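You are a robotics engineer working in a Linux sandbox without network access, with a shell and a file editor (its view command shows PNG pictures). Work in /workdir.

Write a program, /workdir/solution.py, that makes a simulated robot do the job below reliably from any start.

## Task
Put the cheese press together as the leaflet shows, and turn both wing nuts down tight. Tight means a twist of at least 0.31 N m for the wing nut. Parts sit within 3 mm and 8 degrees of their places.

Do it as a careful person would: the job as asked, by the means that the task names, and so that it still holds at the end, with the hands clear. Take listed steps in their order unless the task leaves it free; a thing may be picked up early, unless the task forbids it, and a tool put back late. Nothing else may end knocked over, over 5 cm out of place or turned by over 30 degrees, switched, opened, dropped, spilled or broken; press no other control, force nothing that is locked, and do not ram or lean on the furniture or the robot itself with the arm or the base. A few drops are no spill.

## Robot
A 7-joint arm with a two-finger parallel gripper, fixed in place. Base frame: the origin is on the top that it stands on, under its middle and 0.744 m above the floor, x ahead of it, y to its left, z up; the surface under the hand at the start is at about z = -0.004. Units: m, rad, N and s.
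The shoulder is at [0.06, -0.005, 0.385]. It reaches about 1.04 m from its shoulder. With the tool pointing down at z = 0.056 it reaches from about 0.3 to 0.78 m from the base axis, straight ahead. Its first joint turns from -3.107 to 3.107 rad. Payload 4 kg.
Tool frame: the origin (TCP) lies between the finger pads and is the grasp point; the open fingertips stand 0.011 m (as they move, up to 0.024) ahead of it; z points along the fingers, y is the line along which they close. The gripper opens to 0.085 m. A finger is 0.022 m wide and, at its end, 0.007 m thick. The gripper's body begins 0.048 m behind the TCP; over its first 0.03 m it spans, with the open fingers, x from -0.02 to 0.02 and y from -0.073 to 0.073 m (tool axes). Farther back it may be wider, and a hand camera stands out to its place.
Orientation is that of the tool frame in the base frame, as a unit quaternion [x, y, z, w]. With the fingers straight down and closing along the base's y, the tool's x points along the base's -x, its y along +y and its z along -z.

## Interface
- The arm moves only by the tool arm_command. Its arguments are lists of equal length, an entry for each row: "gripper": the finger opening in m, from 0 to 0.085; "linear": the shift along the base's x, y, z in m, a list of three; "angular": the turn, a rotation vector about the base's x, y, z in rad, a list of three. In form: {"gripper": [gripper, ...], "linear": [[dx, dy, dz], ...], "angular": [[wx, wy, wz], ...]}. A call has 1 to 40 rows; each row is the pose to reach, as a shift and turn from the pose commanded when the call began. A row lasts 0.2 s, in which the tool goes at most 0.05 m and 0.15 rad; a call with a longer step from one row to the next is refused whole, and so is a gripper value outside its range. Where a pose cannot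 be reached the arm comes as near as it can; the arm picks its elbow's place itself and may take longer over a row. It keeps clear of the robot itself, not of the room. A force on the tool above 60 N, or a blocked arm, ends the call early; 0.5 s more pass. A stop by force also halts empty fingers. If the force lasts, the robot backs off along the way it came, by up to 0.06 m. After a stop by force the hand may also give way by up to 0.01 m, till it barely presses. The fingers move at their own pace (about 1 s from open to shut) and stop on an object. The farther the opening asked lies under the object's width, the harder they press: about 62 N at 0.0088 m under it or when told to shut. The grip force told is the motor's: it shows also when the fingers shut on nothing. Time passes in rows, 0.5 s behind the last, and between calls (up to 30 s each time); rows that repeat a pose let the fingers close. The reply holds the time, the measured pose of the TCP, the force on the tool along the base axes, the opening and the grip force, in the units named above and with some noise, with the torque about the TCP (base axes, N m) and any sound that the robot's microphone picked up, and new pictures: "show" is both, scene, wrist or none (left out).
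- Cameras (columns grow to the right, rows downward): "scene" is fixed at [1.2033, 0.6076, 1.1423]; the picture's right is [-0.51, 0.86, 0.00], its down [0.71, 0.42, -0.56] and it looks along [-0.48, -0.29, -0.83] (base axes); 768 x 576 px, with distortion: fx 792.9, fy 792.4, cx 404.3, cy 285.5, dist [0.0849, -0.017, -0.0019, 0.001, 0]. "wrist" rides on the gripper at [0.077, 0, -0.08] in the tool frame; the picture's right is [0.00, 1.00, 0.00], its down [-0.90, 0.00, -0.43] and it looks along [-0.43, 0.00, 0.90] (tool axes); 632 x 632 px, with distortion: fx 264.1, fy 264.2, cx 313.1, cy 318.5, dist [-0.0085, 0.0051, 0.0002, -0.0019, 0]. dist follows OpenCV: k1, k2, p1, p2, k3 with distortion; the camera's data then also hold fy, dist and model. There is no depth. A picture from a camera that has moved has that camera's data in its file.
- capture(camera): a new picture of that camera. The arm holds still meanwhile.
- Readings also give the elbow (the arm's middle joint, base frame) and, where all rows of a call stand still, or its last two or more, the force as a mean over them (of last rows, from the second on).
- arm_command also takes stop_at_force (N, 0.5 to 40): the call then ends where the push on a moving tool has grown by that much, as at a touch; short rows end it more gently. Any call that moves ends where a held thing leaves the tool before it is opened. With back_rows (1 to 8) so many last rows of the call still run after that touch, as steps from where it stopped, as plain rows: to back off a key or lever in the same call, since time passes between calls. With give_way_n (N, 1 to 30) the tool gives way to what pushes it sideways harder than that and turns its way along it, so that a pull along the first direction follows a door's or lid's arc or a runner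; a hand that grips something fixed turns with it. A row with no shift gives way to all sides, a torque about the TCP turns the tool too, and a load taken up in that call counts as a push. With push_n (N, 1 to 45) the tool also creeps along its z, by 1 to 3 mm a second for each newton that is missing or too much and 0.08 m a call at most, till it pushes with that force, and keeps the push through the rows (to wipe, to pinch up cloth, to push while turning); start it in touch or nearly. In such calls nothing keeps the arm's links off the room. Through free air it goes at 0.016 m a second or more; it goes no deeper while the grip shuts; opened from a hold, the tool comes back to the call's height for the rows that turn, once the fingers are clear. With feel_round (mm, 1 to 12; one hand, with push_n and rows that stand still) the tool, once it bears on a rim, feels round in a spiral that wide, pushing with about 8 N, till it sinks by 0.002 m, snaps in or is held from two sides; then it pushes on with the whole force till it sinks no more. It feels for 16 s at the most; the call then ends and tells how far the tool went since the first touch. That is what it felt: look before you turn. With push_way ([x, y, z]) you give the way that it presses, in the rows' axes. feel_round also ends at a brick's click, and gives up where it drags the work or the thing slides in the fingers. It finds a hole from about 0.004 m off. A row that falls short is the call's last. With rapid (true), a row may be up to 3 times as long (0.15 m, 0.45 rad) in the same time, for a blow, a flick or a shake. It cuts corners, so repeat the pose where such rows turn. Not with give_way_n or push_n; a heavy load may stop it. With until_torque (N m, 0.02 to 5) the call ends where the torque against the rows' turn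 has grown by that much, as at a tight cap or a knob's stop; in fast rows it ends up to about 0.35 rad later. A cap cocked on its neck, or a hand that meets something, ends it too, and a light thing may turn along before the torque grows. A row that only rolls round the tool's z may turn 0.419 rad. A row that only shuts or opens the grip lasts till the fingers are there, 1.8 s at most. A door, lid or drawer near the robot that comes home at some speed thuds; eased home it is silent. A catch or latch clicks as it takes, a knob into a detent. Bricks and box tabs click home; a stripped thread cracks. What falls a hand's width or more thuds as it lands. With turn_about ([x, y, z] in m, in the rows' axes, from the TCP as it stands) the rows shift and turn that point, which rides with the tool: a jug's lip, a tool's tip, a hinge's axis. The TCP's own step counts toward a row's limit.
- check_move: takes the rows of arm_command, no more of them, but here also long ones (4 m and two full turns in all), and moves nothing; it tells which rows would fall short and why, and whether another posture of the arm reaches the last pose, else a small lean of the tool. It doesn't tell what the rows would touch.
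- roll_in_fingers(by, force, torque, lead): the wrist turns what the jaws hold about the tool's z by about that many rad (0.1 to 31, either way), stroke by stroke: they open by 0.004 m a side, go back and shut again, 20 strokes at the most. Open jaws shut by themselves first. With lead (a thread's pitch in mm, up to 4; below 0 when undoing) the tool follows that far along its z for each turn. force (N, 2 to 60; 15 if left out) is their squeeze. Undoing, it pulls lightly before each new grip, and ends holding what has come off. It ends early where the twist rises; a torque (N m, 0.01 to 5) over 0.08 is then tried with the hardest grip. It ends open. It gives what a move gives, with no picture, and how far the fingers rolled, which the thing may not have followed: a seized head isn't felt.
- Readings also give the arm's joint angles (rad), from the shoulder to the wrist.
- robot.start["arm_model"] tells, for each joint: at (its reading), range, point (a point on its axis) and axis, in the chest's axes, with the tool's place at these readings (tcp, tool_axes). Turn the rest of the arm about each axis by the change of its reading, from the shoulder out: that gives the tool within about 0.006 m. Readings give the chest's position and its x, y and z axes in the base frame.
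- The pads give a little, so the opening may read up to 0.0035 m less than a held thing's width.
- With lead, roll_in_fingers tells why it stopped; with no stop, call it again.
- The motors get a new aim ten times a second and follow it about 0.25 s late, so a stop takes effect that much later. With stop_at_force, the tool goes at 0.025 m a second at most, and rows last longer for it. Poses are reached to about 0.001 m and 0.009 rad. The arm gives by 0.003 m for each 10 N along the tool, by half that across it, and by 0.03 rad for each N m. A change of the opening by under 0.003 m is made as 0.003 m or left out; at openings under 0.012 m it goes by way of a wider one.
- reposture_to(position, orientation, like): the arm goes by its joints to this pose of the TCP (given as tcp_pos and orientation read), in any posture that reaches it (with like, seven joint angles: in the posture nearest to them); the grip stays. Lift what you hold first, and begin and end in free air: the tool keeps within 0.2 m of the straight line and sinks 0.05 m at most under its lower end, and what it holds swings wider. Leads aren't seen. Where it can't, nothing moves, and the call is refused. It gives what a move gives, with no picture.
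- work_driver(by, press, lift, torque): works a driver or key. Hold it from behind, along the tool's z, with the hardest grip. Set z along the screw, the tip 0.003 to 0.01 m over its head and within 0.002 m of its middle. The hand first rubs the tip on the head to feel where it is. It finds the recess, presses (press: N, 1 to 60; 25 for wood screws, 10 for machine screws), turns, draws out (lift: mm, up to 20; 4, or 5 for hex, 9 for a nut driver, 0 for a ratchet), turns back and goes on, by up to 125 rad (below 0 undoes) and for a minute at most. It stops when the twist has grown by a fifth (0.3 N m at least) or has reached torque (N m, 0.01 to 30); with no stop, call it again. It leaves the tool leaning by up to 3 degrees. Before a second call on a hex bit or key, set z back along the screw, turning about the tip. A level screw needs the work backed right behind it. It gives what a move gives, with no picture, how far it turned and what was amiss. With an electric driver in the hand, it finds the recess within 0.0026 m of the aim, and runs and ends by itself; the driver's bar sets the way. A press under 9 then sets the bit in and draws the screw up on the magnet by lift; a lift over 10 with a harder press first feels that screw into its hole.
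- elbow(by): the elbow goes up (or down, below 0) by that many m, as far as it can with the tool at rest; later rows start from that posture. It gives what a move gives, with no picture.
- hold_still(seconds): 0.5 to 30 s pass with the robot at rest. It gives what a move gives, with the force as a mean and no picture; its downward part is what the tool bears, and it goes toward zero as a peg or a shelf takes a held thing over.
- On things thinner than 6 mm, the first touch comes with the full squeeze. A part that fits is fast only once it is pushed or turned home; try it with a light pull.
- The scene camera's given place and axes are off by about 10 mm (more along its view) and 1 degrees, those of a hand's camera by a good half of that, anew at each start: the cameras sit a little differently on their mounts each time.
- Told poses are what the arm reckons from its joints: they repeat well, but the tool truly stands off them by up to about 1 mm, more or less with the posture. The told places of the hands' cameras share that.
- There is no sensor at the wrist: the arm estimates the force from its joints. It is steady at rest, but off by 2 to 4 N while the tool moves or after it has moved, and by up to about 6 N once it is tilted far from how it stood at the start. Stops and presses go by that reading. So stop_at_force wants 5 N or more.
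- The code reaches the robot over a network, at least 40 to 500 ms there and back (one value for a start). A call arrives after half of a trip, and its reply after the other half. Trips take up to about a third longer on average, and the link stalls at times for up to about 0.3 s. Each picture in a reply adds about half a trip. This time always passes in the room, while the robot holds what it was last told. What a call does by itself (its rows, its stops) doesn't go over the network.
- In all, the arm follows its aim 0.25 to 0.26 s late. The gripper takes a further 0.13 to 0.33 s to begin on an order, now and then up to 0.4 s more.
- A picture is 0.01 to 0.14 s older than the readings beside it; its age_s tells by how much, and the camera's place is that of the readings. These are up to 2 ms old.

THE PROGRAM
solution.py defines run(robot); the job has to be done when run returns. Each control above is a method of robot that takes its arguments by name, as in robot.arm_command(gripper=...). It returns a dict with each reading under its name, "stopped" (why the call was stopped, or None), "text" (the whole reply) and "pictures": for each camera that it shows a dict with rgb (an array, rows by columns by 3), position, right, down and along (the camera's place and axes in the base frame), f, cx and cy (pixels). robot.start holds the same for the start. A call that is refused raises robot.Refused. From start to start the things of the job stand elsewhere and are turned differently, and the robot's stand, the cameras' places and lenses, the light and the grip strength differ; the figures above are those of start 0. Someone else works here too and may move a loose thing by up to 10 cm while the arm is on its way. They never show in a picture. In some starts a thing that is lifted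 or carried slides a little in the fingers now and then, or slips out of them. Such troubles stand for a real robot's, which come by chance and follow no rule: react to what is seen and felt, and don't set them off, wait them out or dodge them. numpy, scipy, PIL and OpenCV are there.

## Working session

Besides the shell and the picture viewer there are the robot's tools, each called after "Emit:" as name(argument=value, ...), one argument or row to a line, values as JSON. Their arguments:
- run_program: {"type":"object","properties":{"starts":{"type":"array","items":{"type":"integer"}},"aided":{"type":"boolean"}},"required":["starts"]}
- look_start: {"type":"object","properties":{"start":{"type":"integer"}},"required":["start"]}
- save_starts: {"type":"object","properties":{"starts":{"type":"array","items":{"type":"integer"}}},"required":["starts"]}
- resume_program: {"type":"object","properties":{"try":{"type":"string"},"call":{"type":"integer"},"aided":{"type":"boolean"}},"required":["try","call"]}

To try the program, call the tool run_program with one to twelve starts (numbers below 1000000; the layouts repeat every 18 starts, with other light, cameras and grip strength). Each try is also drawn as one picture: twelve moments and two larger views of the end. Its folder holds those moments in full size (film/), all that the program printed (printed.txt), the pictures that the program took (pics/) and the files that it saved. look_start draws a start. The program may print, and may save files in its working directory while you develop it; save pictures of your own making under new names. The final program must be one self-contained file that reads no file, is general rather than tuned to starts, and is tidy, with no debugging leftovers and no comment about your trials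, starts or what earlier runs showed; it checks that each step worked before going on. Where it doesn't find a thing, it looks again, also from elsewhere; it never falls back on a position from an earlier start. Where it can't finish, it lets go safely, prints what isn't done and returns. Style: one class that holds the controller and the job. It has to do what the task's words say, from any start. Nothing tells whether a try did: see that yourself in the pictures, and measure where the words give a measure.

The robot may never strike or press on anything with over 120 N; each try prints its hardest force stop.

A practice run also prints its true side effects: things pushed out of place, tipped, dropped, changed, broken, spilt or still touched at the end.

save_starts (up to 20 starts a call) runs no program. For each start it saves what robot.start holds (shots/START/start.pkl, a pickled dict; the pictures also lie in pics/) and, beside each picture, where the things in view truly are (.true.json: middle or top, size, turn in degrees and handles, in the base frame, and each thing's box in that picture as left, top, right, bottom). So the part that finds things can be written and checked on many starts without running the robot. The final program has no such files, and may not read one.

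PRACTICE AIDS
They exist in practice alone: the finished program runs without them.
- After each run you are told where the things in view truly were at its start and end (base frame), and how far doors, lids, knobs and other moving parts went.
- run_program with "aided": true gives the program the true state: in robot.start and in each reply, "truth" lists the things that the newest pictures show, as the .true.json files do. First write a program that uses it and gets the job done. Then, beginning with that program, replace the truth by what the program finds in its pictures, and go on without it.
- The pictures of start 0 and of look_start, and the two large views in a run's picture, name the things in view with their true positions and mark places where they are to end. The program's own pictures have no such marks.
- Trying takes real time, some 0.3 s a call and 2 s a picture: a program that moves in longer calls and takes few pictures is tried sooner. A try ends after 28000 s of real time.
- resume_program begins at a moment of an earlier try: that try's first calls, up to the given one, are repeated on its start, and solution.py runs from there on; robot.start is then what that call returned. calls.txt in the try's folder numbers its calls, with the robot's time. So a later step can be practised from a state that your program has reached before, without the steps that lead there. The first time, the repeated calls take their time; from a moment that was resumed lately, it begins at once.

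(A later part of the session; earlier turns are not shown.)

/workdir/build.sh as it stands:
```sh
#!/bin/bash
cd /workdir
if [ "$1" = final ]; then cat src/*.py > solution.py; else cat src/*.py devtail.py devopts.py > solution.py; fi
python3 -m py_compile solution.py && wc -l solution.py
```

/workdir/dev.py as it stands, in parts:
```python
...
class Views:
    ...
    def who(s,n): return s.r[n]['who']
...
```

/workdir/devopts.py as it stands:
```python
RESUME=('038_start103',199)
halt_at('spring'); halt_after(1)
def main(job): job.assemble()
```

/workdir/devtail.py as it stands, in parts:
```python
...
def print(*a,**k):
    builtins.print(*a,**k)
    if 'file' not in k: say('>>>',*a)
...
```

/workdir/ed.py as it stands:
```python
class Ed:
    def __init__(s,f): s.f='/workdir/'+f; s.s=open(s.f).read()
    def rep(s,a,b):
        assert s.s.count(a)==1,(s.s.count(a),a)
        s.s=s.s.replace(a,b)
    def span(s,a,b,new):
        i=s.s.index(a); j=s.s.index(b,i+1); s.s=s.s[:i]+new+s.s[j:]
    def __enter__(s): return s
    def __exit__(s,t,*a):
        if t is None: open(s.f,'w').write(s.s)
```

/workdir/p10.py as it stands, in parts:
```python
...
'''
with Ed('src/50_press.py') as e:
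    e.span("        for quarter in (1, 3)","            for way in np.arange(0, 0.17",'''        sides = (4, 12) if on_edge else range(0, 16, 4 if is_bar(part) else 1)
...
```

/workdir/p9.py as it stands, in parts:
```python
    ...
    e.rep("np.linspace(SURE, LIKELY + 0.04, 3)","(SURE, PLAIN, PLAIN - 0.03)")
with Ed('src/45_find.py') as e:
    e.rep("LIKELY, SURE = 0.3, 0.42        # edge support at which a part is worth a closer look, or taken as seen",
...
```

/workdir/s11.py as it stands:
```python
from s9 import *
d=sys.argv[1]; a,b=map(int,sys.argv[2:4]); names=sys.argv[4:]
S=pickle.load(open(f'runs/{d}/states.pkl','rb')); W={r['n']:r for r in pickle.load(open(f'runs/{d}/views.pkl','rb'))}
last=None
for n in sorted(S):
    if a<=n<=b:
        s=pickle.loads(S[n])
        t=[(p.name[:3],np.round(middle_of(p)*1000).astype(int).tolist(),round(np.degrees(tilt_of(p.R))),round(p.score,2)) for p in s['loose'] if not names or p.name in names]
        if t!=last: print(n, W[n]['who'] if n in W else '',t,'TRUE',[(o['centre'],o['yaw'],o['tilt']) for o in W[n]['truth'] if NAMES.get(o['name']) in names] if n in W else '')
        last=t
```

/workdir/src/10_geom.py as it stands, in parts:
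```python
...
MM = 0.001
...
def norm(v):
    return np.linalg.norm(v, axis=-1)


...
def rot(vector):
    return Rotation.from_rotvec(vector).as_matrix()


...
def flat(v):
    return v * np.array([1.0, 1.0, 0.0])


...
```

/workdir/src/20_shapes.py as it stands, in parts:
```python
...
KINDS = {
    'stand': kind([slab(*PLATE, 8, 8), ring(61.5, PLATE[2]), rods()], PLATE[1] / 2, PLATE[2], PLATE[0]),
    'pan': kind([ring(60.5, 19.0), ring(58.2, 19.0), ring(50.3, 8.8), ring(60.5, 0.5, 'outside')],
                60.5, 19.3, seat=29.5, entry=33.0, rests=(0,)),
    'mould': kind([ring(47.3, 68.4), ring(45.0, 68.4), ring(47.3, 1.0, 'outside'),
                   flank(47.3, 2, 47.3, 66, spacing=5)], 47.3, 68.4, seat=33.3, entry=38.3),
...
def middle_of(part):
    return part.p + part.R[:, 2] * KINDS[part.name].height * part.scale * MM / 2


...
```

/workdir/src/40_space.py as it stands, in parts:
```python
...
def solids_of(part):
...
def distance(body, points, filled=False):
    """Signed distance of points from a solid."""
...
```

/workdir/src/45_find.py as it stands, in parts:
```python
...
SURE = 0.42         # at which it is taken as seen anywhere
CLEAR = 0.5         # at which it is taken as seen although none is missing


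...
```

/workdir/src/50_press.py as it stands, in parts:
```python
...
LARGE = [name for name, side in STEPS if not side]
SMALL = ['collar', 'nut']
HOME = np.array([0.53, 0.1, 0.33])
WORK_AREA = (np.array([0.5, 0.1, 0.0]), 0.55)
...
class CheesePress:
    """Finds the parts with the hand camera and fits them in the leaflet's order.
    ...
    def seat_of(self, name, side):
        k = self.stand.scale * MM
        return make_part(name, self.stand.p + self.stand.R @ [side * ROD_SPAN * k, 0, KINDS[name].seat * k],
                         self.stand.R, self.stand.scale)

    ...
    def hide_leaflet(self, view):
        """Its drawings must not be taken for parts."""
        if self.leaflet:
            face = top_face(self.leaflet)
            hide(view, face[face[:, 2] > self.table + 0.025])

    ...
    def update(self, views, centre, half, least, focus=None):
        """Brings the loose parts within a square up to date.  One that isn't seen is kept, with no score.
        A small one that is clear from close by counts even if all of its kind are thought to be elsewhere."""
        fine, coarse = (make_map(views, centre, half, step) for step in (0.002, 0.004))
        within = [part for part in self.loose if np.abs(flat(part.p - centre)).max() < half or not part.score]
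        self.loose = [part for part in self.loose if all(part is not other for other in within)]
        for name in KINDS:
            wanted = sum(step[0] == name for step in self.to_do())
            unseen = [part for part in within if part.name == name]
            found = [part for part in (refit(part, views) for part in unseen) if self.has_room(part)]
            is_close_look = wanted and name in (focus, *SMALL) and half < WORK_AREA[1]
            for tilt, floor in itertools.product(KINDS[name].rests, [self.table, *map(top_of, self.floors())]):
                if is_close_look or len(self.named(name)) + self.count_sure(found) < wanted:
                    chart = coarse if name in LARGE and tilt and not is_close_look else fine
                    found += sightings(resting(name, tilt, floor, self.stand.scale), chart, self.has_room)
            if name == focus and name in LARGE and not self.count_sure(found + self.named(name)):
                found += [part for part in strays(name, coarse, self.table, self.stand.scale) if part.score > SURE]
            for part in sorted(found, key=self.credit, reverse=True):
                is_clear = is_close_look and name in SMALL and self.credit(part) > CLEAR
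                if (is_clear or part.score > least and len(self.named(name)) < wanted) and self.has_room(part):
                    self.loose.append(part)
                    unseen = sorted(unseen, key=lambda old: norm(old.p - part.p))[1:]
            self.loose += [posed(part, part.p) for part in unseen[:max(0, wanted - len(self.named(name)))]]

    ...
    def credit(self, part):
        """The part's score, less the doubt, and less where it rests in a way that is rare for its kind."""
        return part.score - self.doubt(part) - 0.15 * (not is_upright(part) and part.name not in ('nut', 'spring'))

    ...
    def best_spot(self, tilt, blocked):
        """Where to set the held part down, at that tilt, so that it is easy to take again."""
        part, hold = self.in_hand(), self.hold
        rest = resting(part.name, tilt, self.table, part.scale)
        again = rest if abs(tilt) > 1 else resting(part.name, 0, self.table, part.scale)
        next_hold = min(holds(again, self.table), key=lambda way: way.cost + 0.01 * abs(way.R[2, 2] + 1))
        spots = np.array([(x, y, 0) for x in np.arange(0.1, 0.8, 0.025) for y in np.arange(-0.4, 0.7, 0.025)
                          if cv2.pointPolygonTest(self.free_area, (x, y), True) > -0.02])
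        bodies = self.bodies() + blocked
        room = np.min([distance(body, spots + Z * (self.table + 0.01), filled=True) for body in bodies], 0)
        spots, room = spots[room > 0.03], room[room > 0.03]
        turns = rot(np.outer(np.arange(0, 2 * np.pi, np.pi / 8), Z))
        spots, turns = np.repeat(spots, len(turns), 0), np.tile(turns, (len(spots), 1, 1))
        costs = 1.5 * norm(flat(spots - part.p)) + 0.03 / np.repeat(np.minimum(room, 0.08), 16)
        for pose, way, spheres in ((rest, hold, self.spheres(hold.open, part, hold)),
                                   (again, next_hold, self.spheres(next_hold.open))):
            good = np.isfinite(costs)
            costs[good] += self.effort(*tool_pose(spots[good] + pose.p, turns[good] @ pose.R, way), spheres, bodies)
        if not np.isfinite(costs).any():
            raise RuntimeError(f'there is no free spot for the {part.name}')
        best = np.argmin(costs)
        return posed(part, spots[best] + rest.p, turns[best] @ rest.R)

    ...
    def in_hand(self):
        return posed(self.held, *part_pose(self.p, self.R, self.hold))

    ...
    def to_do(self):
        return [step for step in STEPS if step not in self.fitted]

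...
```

Emit:
resume_program(
  try="038_start103",
  call=199,
  aided=true,
)

```text
start 103: the program ran to its end; ended at 823 s after 91 calls; force stops 0; side effects: none; picture: runs/041_start103/film.png
truly, at the start (base frame, m): cheese press stand middle [0.374, 0.085, 0.102], turned -179.0 degrees; whey pan middle [0.573, 0.134, 0.008], turned -179.0 degrees; cheese mould middle [0.574, -0.003, 0.033], turned 4.0 degrees; follower disc middle [0.695, 0.016, 0.024], turned -179.0 degrees; pusher block middle [0.68, 0.167, 0.042], turned -6.0 degrees; pressure bar middle [0.813, 0.11, 0.007], turned 91.0 degrees; top bar middle [0.728, -0.112, 0.003], turned 4.0 degrees; coil spring middle [0.766, 0.049, 0.018], turned 105.0 degrees; thrust collar middle [0.416, -0.05, 0.002], turned -87.0 degrees; coil spring middle [0.758, 0.182, 0.018], turned -110.0 degrees; thrust collar middle [0.573, 0.134, 0.006], turned 91.0 degrees; wing nut middle [0.344, -0.045, 0.005], turned 91.0 degrees; wing nut middle [0.7, 0.083, 0.01], turned 177.0 degrees; cheese press leaflet middle [0.375, -0.228, 0.127], turned -179.0 degrees
truly, at the end (base frame, m): cheese press stand middle [0.374, 0.085, 0.102], turned -179.0 degrees; whey pan middle [0.373, 0.086, 0.038], turned 152.0 degrees; cheese mould middle [0.373, 0.085, 0.068], turned 34.0 degrees; follower disc middle [0.374, 0.085, 0.062], turned -133.0 degrees; pusher block middle [0.374, 0.085, 0.089], turned 25.0 degrees; pressure bar middle [0.653, 0.131, 0.016], turned -22.0 degrees; top bar middle [0.728, -0.112, 0.003], turned 4.0 degrees; coil spring middle [0.766, 0.049, 0.018], turned 105.0 degrees; thrust collar middle [0.416, -0.05, 0.002], turned -87.0 degrees; coil spring middle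 [0.758, 0.182, 0.018], turned -110.0 degrees; thrust collar middle [0.475, -0.074, 0.002], turned 113.0 degrees; wing nut middle [0.344, -0.045, 0.005], turned 91.0 degrees; wing nut middle [0.7, 0.084, 0.01], turned 177.0 degrees; cheese press leaflet middle [0.375, -0.228, 0.127], turned -179.0 degrees
Setback: the pressure bar is not in sight.
```

```bash
cd /workdir && cat runs/041_start103/log.txt | cut -c1-200
```

```text
[199] ===== ('pressure bar', 0) t 0
[205] found pressure bar [661.6  70.   15.5] yaw 115 tilt 90 sc 0.43 (err [-0.4 -0.   0.5] yaw -65 tilt 90)
[205]   pick direct True lean -0 skew -0 yaw -65 p [ 0.  30.2  9. ]
[213]   held w 17.7 (18.0) hold [-0.2 30.1  9. ] q [ 0.29  1.09  0.36  1.23 -0.42  0.88 -0.98]
[213]   set down pressure bar [652.6 131.4  17.4] yaw 158 tilt 50 sc 0.00
[217]   gap -0.4
[244] SURVEY [('pre', 0.3), ('top', 0.59), ('spr', 0.69), ('spr', 0.68), ('nut', 0.59), ('nut', 0.44), ('col', 0.66), ('col', 0.63)]
[267] SURVEY [('pre', 0.42), ('top', 0.38), ('spr', 0.71), ('spr', 0.68), ('nut', 0.58), ('nut', 0.41), ('col', 0.64), ('col', 0.6)]
[290] SURVEY [('pre', 0.31), ('top', 0.59), ('spr', 0.67), ('spr', 0.67), ('nut', 0.6), ('nut', 0.44), ('col', 0.65), ('col', 0.64)]
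[290] >>> Setback: the pressure bar is not in sight.
[290] halted
[290] end t 822.3 real 549
```

```bash
cd /workdir && python3 s11.py 041_start103 199 215 nut 2>&1 | cut -c1-220; cat > /tmp/e7.py <<'E'
from ed import Ed
with Ed('src/50_press.py') as e:
    e.span("        room = np.min([distance(body, spots + Z","        for pose, way, spheres in","""        turns = rot(np.outer(np.arange(0, 2 * np.pi, np.pi / 8), Z))
        spots, turns = np.repeat(spots, len(turns), 0), np.tile(turns, (len(spots), 1, 1))
        end = turns[..., 0] * KINDS[part.name].length * MM / 2
        lines = np.linspace(spots - end, spots + end, 7) + Z * (self.table + 0.01)
        room = np.min([distance(body, lines, filled=True) for body in bodies], (0, 1))
        costs = np.where(room > 0.03, 1.5 * norm(flat(spots - part.p)) + 0.03 / np.clip(room, 0.03, 0.08), np.inf)
""")
E
PYTHONPATH=. python3 /tmp/e7.py; grep -n "def best_spot" -A26 src/50_press.py; ./build.sh
```

```text
199  [('nut', [343, -44, 6], 119, 0.54), ('nut', [176, -148, 6], 119, 0.46)] TRUE 
378:    def best_spot(self, tilt, blocked):
379-        """Where to set the held part down, at that tilt, so that it is easy to take again."""
380-        part, hold = self.in_hand(), self.hold
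381-        rest = resting(part.name, tilt, self.table, part.scale)
382-        again = rest if abs(tilt) > 1 else resting(part.name, 0, self.table, part.scale)
383-        next_hold = min(holds(again, self.table), key=lambda way: way.cost + 0.01 * abs(way.R[2, 2] + 1))
384-        spots = np.array([(x, y, 0) for x in np.arange(0.1, 0.8, 0.025) for y in np.arange(-0.4, 0.7, 0.025)
385-                          if cv2.pointPolygonTest(self.free_area, (x, y), True) > -0.02])
386-        bodies = self.bodies() + blocked
387-        turns = rot(np.outer(np.arange(0, 2 * np.pi, np.pi / 8), Z))
388-        spots, turns = np.repeat(spots, len(turns), 0), np.tile(turns, (len(spots), 1, 1))
389-        end = turns[..., 0] * KINDS[part.name].length * MM / 2
390-        lines = np.linspace(spots - end, spots + end, 7) + Z * (self.table + 0.01)
391-        room = np.min([distance(body, lines, filled=True) for body in bodies], (0, 1))
392-        costs = np.where(room > 0.03, 1.5 * norm(flat(spots - part.p)) + 0.03 / np.clip(room, 0.03, 0.08), np.inf)
393-        for pose, way, spheres in ((rest, hold, self.spheres(hold.open, part, hold)),
394-                                   (again, next_hold, self.spheres(next_hold.open))):
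395-            good = np.isfinite(costs)
396-            costs[good] += self.effort(*tool_pose(spots[good] + pose.p, turns[good] @ pose.R, way), spheres, bodies)
397-        if not np.isfinite(costs).any():
398-            raise RuntimeError(f'there is no free spot for the {part.name}')
399-        best = np.argmin(costs)
400-        return posed(part, spots[best] + rest.p, turns[best] @ rest.R)
401-
402-    def best_drag(self, part):
403-        """The tool's pose, opening and shift that draw the part to where it can be taken."""
404-        floor, points, ways = self.floor_of(part), points_of(part), []
1931 solution.py
```

```bash
cd /workdir && cat > /tmp/e8.py <<'E'
from ed import Ed
with Ed('src/50_press.py') as e:
    e.span("        end = turns[..., 0] *","        for pose, way, spheres in","""        end = turns[..., 0] * shape.length * MM / 2
        lines = np.linspace(spots - end, spots + end, 7) + Z * (self.table + 0.01)
        room = np.min([distance(body, lines, filled=True) for body in bodies], (0, 1)) - shape.radius * MM
        costs = np.where(room > 0.005, 1.5 * norm(flat(spots - part.p)) + 0.022 / np.clip(room, 0.005, 0.065), np.inf)
""")
    e.rep("        part, hold = self.in_hand(), self.hold\n","        part, hold, shape = self.in_hand(), self.hold, KINDS[self.held.name]\n")
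E
PYTHONPATH=. python3 /tmp/e8.py; cat > s38.py <<'E'
from dev import *
d=sys.argv[1]; a,b=map(int,sys.argv[2:4])
V=Views(d); S=pickle.load(open(f'runs/{d}/states.pkl','rb'))
ns=[n for n in V if V.who(n)=='inspect' and a<=n<=b]
for i in range(0,len(ns)-2,3):
    tri=ns[i:i+3]; job=CheesePress.__new__(CheesePress); vars(job).update(pickle.loads(S[tri[-1]]))
    views=[V[n] for n in tri]
    for v in views:
        v.screens=[b for st in job.fitted if st[0]!='nut' for b in solids_of(job.seat_of(*st))]; job.hide_leaflet(v)
    p,R=views[1].tool; centre=p+R[:,2]*(job.table+0.02-p[2])/R[2,2]
    globals()['CLEAR']=0.3
    import dev; dev.CLEAR=0.38
    t=time.time(); job.update(views,centre,0.13,SURE,job.to_do()[0][0])
    print(tri,np.round(centre,3),'%.1fs'%(time.time()-t),[(p.name[:3],np.round(middle_of(p)*1000).astype(int).tolist(),round(p.score,2)) for p in job.loose if p.name in SMALL])
E
python3 s38.py 038_start103 30 190; python3 s38.py 041_start103 199 206
```

```text
[32, 34, 36] [0.573 0.133 0.019] 6.4s [('nut', [343, -44, 6], 0.54), ('nut', [176, -148, 6], 0.46), ('col', [416, -49, 3], 0.63), ('nut', [699, 83, 11], 0.52), ('col', [573, 134, 7], 0.6)]
[38, 40, 42] [0.574 0.134 0.019] 6.5s [('nut', [343, -44, 6], 0.54), ('nut', [176, -148, 6], 0.46), ('col', [416, -49, 3], 0.63), ('nut', [699, 83, 11], 0.52), ('col', [573, 134, 7], 0.61)]
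[58, 60, 62] [0.574 0.134 0.019] 6.1s [('nut', [343, -44, 6], 0.54), ('nut', [176, -148, 6], 0.46), ('col', [416, -49, 3], 0.63), ('col', [475, -75, 3], 0.42), ('nut', [699, 83, 11], 0.49)]
[64, 66, 68] [0.574 0.133 0.019] 5.9s [('nut', [343, -44, 6], 0.54), ('nut', [176, -148, 6], 0.46), ('col', [416, -49, 3], 0.63), ('col', [475, -75, 3], 0.42), ('nut', [699, 83, 11], 0.51)]
[90, 92, 94] [ 0.574 -0.004  0.019] 7.4s [('nut', [343, -44, 6], 0.54), ('nut', [176, -148, 6], 0.46), ('col', [416, -49, 3], 0.63), ('nut', [700, 83, 11], 0.57), ('col', [475, -74, 3], 0.68)]
[113, 115, 117] [0.696 0.015 0.019] 7.1s [('nut', [343, -44, 6], 0.54), ('nut', [176, -148, 6], 0.46), ('col', [416, -49, 3], 0.63), ('col', [475, -74, 3], 0.68), ('nut', [700, 83, 11], 0.51)]
[136, 138, 140] [0.68  0.167 0.019] 8.2s [('nut', [343, -44, 6], 0.54), ('nut', [176, -148, 6], 0.46), ('col', [416, -49, 3], 0.63), ('col', [475, -74, 3], 0.68), ('nut', [700, 83, 11], 0.49)]
[162, 164, 166] [0.81  0.109 0.019] 13.7s [('nut', [343, -44, 6], 0.54), ('nut', [176, -148, 6], 0.46), ('col', [416, -49, 3], 0.63), ('col', [475, -74, 3], 0.68), ('nut', [699, 83, 11], 0.5)]
[182, 184, 186] [0.675 0.075 0.019] 33.6s [('nut', [343, -44, 6], 0.54), ('nut', [176, -148, 6], 0.46), ('col', [416, -49, 3], 0.63), ('col', [475, -74, 3], 0.68)]
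[201, 203, 205] [0.676 0.074 0.019] 34.8s [('nut', [343, -44, 6], 0.54), ('nut', [176, -148, 6], 0.46), ('col', [416, -49, 3], 0.63), ('col', [475, -74, 3], 0.68), ('nut', [700, 83, 11], 0.48)]
```

```bash
cd /workdir && cat > /tmp/e9.py <<'E'
from ed import Ed
with Ed('src/50_press.py') as e:
    e.rep("SMALL = ['collar', 'nut']\n","")
    e.rep("(focus, *SMALL)","(focus, *CLEAR)")
    e.rep("is_close_look and name in SMALL and self.credit(part) > CLEAR","is_close_look and name in CLEAR and self.credit(part) > CLEAR[name]")
with Ed('src/45_find.py') as e:
    e.rep("CLEAR = 0.5         # at which it is taken as seen although none is missing\n","CLEAR = {'collar': 0.52, 'nut': 0.44}     # at which a small one is taken as seen although none is missing\n")
E
PYTHONPATH=. python3 /tmp/e9.py; ./build.sh
```

```text
1930 solution.py
```

Emit:
resume_program(
  try="038_start103",
  call=199,
  aided=true,
)

```text
start 103: the program ran to its end; ended at 628 s after 68 calls; force stops 0; side effects: none; picture: runs/042_start103/film.png
truly, at the start (base frame, m): cheese press stand middle [0.374, 0.085, 0.102], turned -179.0 degrees; whey pan middle [0.573, 0.134, 0.008], turned -179.0 degrees; cheese mould middle [0.574, -0.003, 0.033], turned 4.0 degrees; follower disc middle [0.695, 0.016, 0.024], turned -179.0 degrees; pusher block middle [0.68, 0.167, 0.042], turned -6.0 degrees; pressure bar middle [0.813, 0.11, 0.007], turned 91.0 degrees; top bar middle [0.728, -0.112, 0.003], turned 4.0 degrees; coil spring middle [0.766, 0.049, 0.018], turned 105.0 degrees; thrust collar middle [0.416, -0.05, 0.002], turned -87.0 degrees; coil spring middle [0.758, 0.182, 0.018], turned -110.0 degrees; thrust collar middle [0.573, 0.134, 0.006], turned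 91.0 degrees; wing nut middle [0.344, -0.045, 0.005], turned 91.0 degrees; wing nut middle [0.7, 0.083, 0.01], turned 177.0 degrees; cheese press leaflet middle [0.375, -0.228, 0.127], turned -179.0 degrees
truly, at the end (base frame, m): cheese press stand middle [0.374, 0.085, 0.102], turned -179.0 degrees; whey pan middle [0.373, 0.086, 0.038], turned 152.0 degrees; cheese mould middle [0.373, 0.085, 0.068], turned 34.0 degrees; follower disc middle [0.374, 0.085, 0.062], turned -133.0 degrees; pusher block middle [0.374, 0.085, 0.089], turned 25.0 degrees; pressure bar middle [0.374, 0.085, 0.132], turned 1.0 degrees; top bar middle [0.728, -0.112, 0.003], turned 4.0 degrees; coil spring middle [0.766, 0.049, 0.018], turned 105.0 degrees; thrust collar middle [0.416, -0.05, 0.002], turned -87.0 degrees; coil spring middle [0.758, 0.182, 0.018], turned -110.0 degrees; thrust collar middle [0.475, -0.074, 0.002], turned 113.0 degrees; wing nut middle [0.344, -0.045, 0.005], turned 91.0 degrees; wing nut middle [0.7, 0.084, 0.01], turned 177.0 degrees; cheese press leaflet middle [0.375, -0.228, 0.127], turned -179.0 degrees
```

```bash
cd /workdir && cat runs/042_start103/log.txt | cut -c1-200
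```

```text
[199] ===== ('pressure bar', 0) t 0
[205] found pressure bar [661.6  70.   15.5] yaw 115 tilt 90 sc 0.44 (err [-0.4 -0.   0.5] yaw -65 tilt 90)
[205]   pick direct True lean -0 skew 0 yaw -65 p [-41.7  30.2   9. ]
[213]   held w 17.7 (18.0) hold [-41.1  30.4   9. ] q [ 0.22  1.12  0.36  1.16 -0.42  0.93 -0.94]
[213]   set down pressure bar [627.6 181.4  17.4] yaw 158 tilt 50 sc 0.00
[217]   gap -0.4
[229] found pressure bar [625.  173.5   7.7] yaw 158 tilt 0 sc 0.49 (err [-0.  -0.5  0.7] yaw -21 tilt 180)
[229]   pick direct True lean 0 skew 0 yaw -22 p [ 0.   0.  24.6]
[237]   held w 33.5 (33.7) hold [-0.3  0.  23.3] q [ 0.47  1.11  0.35  1.29 -0.43  0.81 -0.38]
[239]   aim [373.4  85.1 148. ] stand [373.1  85.1] 0.77 deg sc 0.70 q [ 0.56  0.25  0.36  2.12 -0.13  0.79 -0.1 ]
[242]   aim [373.5  85.1 148. ] stand [373.3  85.1] 0.75 deg sc 0.69 q [ 0.54  0.3   0.35  2.15 -0.15  0.71 -0.08]
[252]   middle at z 207.7 [0.81 0.27] 1.0
[262]   middle at z 206.5 [ 0.   -0.05] 1.0
[264]   lowered: off [ 0.9 -0.2 -1. ]
[267]   seated True sc 0.51 [-0.3 -0.8 -3. ] (err [-0.2  0.   1.7] yaw 1 tilt 180)
[267] halted
[267] end t 627.5 real 207
```

```bash
cd /workdir && echo 'def main(job): job.assemble()' > devopts.py && cat build.sh && ./build.sh final && wc solution.py && awk 'length>120' solution.py | head && ls src && ls runs | tail -5
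```

```text
#!/bin/bash
cd /workdir
if [ "$1" = final ]; then cat src/*.py > solution.py; else cat src/*.py devtail.py devopts.py > solution.py; fi
python3 -m py_compile solution.py && wc -l solution.py
1822 solution.py
 1822 10977 88278 solution.py
10_geom.py
20_shapes.py
30_vision.py
40_space.py
45_find.py
47_grips.py
50_press.py
038_start107
039_start103
040_start103
041_start103
042_start103
```

```bash
cd /workdir && ./build.sh && cat devtail.py devopts.py
```

```text
1928 solution.py


# ===== development only =====
import pickle, time, sys, os, traceback, functools
np.set_printoptions(precision=4, suppress=True, linewidth=200)
NAMES={'cheese press stand':'stand','whey pan':'pan','cheese mould':'mould','follower disc':'follower','pusher block':'pusher','pressure bar':'pressure bar','top bar':'top bar','coil spring':'spring','thrust collar':'collar','wing nut':'nut','cheese press leaflet':'leaflet'}
STD=['stopped','text','time','tcp_pos','orientation','contact_force','mean force','torque','width','grip_force','joint angles','elbow',"joints allow a turn about the tool's z of",'chest position','chest axes','truth','pictures','taken']
class Spy:
    def __init__(s, robot):
        s._r=robot; s.start=robot.start; s.Refused=robot.Refused; s.n=0; s.truth=robot.start.get('truth',[]); s.calls=open('dev_calls.txt','w'); s.views=[]; s.t=0
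    def __getattr__(s, name):
        f=getattr(s._r, name)
        def g(**k):
            s.n+=1; dropped=False
            if name=='arm_command' and DROP.get('at') and JOB[0].held:
                row=max(0,int((DROP['at']-s.t)/0.2))
                if row<len(k['gripper']):
                    k={a:(b[:row+1]+[b[row]]*2)[:40] for a,b in k.items() if a in ('gripper','linear','angular')}
                    k['gripper'][max(row-1,0):]=[min(0.085,JOB[0].width+0.012)]*len(k['gripper'][max(row-1,0):]); DROP['at']=None; dropped=True
            try: r=f(**k)
            except s.Refused as e:
                say('REFUSED', name, e); raise
            if dropped: r['stopped']='dev drop'
            if r.get('pictures'): s.truth=r.get('truth',[])
            extra={a:b for a,b in r.items() if a not in STD and not a.startswith(('stopped in','hardest press','stops so far'))}
            opt={a:b for a,b in k.items() if a not in ('gripper','linear','angular')}
            s.t=r.get('time',s.t)
            if 'tcp_pos' in r:
                print(s.n,name,len(k.get('gripper',[])),opt,'t',r['time'],r['tcp_pos'],'F',r.get('mean force',r['contact_force']),'T',r['torque'],'w',r['width'],r['grip_force'],'q',np.round(r['joint angles'],2),'yaw %.0f'%(1000*bearing(Rotation.from_quat(r['orientation']).as_matrix()[:,0])),(r['stopped'] or '')[:70],extra or '',file=s.calls,flush=True)
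            if extra and name=='arm_command' and (list(extra)!=['heard'] or True) and not opt.get('push_n'): say('   !',str(extra)[:250])
            if r['stopped'] and 'as much as was asked' not in r['stopped'] and not opt.get('until_torque'): say('   ! STOP',r['stopped'][:200])
            return r
        return g
SPY=None; STATES={}; DROP={'p':0}; JOB=[]; RNG=np.random.default_rng()
def arm_drop(s,r,*a): DROP['at']=SPY.t+RNG.uniform(0.5,8) if RNG.random()<DROP['p'] else None
LOG=open('log.txt','w')
def say(*a): print('[%d]'%SPY.n,*a,file=LOG,flush=True)
def desc(p): return '%s %s yaw %.0f tilt %.0f sc %.2f'%(p.name,np.round(middle_of(p)*1000,1),np.degrees(bearing(p.R[:,0])),np.degrees(tilt_of(p.R)),p.score)
def vs_truth(p):
    T=[o for o in SPY.truth if NAMES.get(o['name'])==p.name]
    if not T: return ''
    o=min(T,key=lambda o:norm(middle_of(p)-o['centre'])); return '(err %s yaw %d tilt %s)'%(np.round((middle_of(p)-o['centre'])*1000,1),o['yaw'],o['tilt'])
def hook(name, before=None, after=None):
    f=getattr(CheesePress,name)
    @functools.wraps(f)
    def g(self,*a,**k):
        if before: before(self,*a,**k)
        r=f(self,*a,**k)
        if after: after(self,r,*a,**k)
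        return r
    setattr(CheesePress,name,g)
def state(s): return {k:v for k,v in vars(s).items() if k not in ('robot','reply','grip_view','stand_views')}
def checkpoint(s,*a,**k):
    STATES[SPY.n]=pickle.dumps(state(s))
def keep(s,v):
    who=[f.name for f in traceback.extract_stack() if f.name not in ('g','keep')][-1]
    cv2.imwrite('v%04d.png'%SPY.n,v.rgb[:,:,::-1]); checkpoint(s)
    SPY.views.append(dict(n=SPY.n,who=who,K=v.K,told=v.told,tool=v.tool,opening=v.opening,mount=s.mount,truth=SPY.truth,held=s.held,hold=s.hold,stand=s.stand,loose=list(s.loose),fitted=list(s.fitted)))
def hold_desc(h,part):
    a=part.R@h.R; return 'direct %s lean %.0f skew %.0f yaw %.0f p %s'%(h.direct,np.degrees(np.arcsin(a[2,0])),np.degrees(np.arcsin(a[2,1])),np.degrees(bearing(a[:,0])),np.round(h.p*1000,1))
hook('look',after=keep)
hook('get_bearings',after=lambda s,r:say('mount',np.round(s.mount*1000,1),'table %.4f scale %.3f'%(s.table,s.stand.scale),desc(s.stand),'leaflet',len(s.scenery)>2,'scores',[(p.name[:3],round(p.score,2)) for p in s.loose]))
hook('find',after=lambda s,r,*a:say('found',desc(r[0]),vs_truth(r[0])))
hook('survey',after=lambda s,r:say('SURVEY',[(p.name[:3],round(p.score,2)) for p in s.loose]))
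hook('pick_up',before=lambda s,part,hold,v:say('  pick',hold_desc(hold,part)),after=lambda s,r,part,hold,v:say('  held w %.1f (%.1f) hold %s q %s'%(s.width*1000,hold.width*1000,np.round(s.hold.p*1000,1),np.round(s.joints,2))))
hook('pick_up',after=arm_drop)
hook('let_go',before=lambda s:DROP.update(at=None))
hook('best_spot',after=lambda s,spot,*a:(say('  set down',desc(spot)),LAST.__setitem__(1,tool_pose(spot.p,spot.R,s.hold)[0])))
hook('let_go',before=lambda s:LAST[1] is not None and (say('  gap %.1f'%(1000*(s.p[2]-LAST[1][2]))),LAST.__setitem__(1,None)))
hook('best_drag',after=lambda s,r,part:say('  drag',np.round(r[0],3),'lean %.0f'%np.degrees(tilt_of(-r[1])),r[2],np.round(r[3],3)))
hook('aim',after=lambda s,r,*a:say('  aim',np.round(r[0]*1000,1),'stand',np.round(s.stand.p[:2]*1000,1),'%.2f deg sc %.2f'%(np.degrees(bearing(s.stand.R[:,0])),s.stand.score),'q',np.round(s.joints,2)))
hook('lower',after=lambda s,r,p,*a:say('  lowered: off',np.round((s.p-p)*1000,1)))
hook('find_middle',after=lambda s,r,_,p,a:say('  middle at z %.1f'%(s.p[2]*1000),np.round((r[0]-p)[:2]*1000,2),np.round(rotvec(r[1]@a.T)[2]*1000)))
LAST=[None,None]; _likeliest=likeliest
def likeliest(parts): LAST[0]=_likeliest(parts); return LAST[0]
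hook('is_seated',after=lambda s,r,n,side,*a:say('  seated',r,'sc %.2f'%LAST[0].score,np.round((LAST[0].p-s.seat_of(n,side).p)*1000,1),vs_truth(s.seat_of(n,side))))
hook('straddle',after=lambda s,r,nut,*h:say('  straddle',desc(nut.part),vs_truth(nut.part)))
hook('stroke',after=lambda s,r,nut,h,*a:(nut.bears or h.width<0.03) and say('  stroke',nut.bears,'depth %.2f'%(nut.depth*1000),'w',s.width,'q',np.round(s.joints,2)))
hook('tighten',after=lambda s,r,nut:say('  twist %.2f'%nut.twist))
hook('tighten_nuts',before=checkpoint)
hook('recover',before=lambda s:(say('RECOVER t',SPY.t),checkpoint(s)))
hook('fit_part',before=lambda s,*a:(say('=====',a,'t',SPY.t),checkpoint(s)))
import builtins
def print(*a,**k):
    builtins.print(*a,**k)
    if 'file' not in k: say('>>>',*a)
RESUME=None
def run(robot):
    global SPY
    SPY=Spy(robot); job=CheesePress(SPY); t=time.time(); JOB.append(job)
    if RESUME:
        vars(job).update(pickle.loads(pickle.load(open('/workdir/runs/%s/states.pkl'%RESUME[0],'rb'))[RESUME[1]])); SPY.n=RESUME[1]
        job.note(robot.start,job.goal); [vars(p).setdefault("bears",False) for p in job.nuts.values()]
    try: main(job)
    except KeyboardInterrupt: checkpoint(job); say('halted')
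    finally:
        pickle.dump(SPY.views,open('views.pkl','wb')); pickle.dump(STATES,open('states.pkl','wb')); say('end t',SPY.t,'real %.0f'%(time.time()-t))
def halt_at(name):
    def f(s,n,side):
        if n==name: raise KeyboardInterrupt
    hook('fit_part',before=f)
def halt_after(n):
    def f(s):
        if s.setbacks>=n: raise KeyboardInterrupt
    hook('recover',before=f)
def main(job): job.assemble()
```

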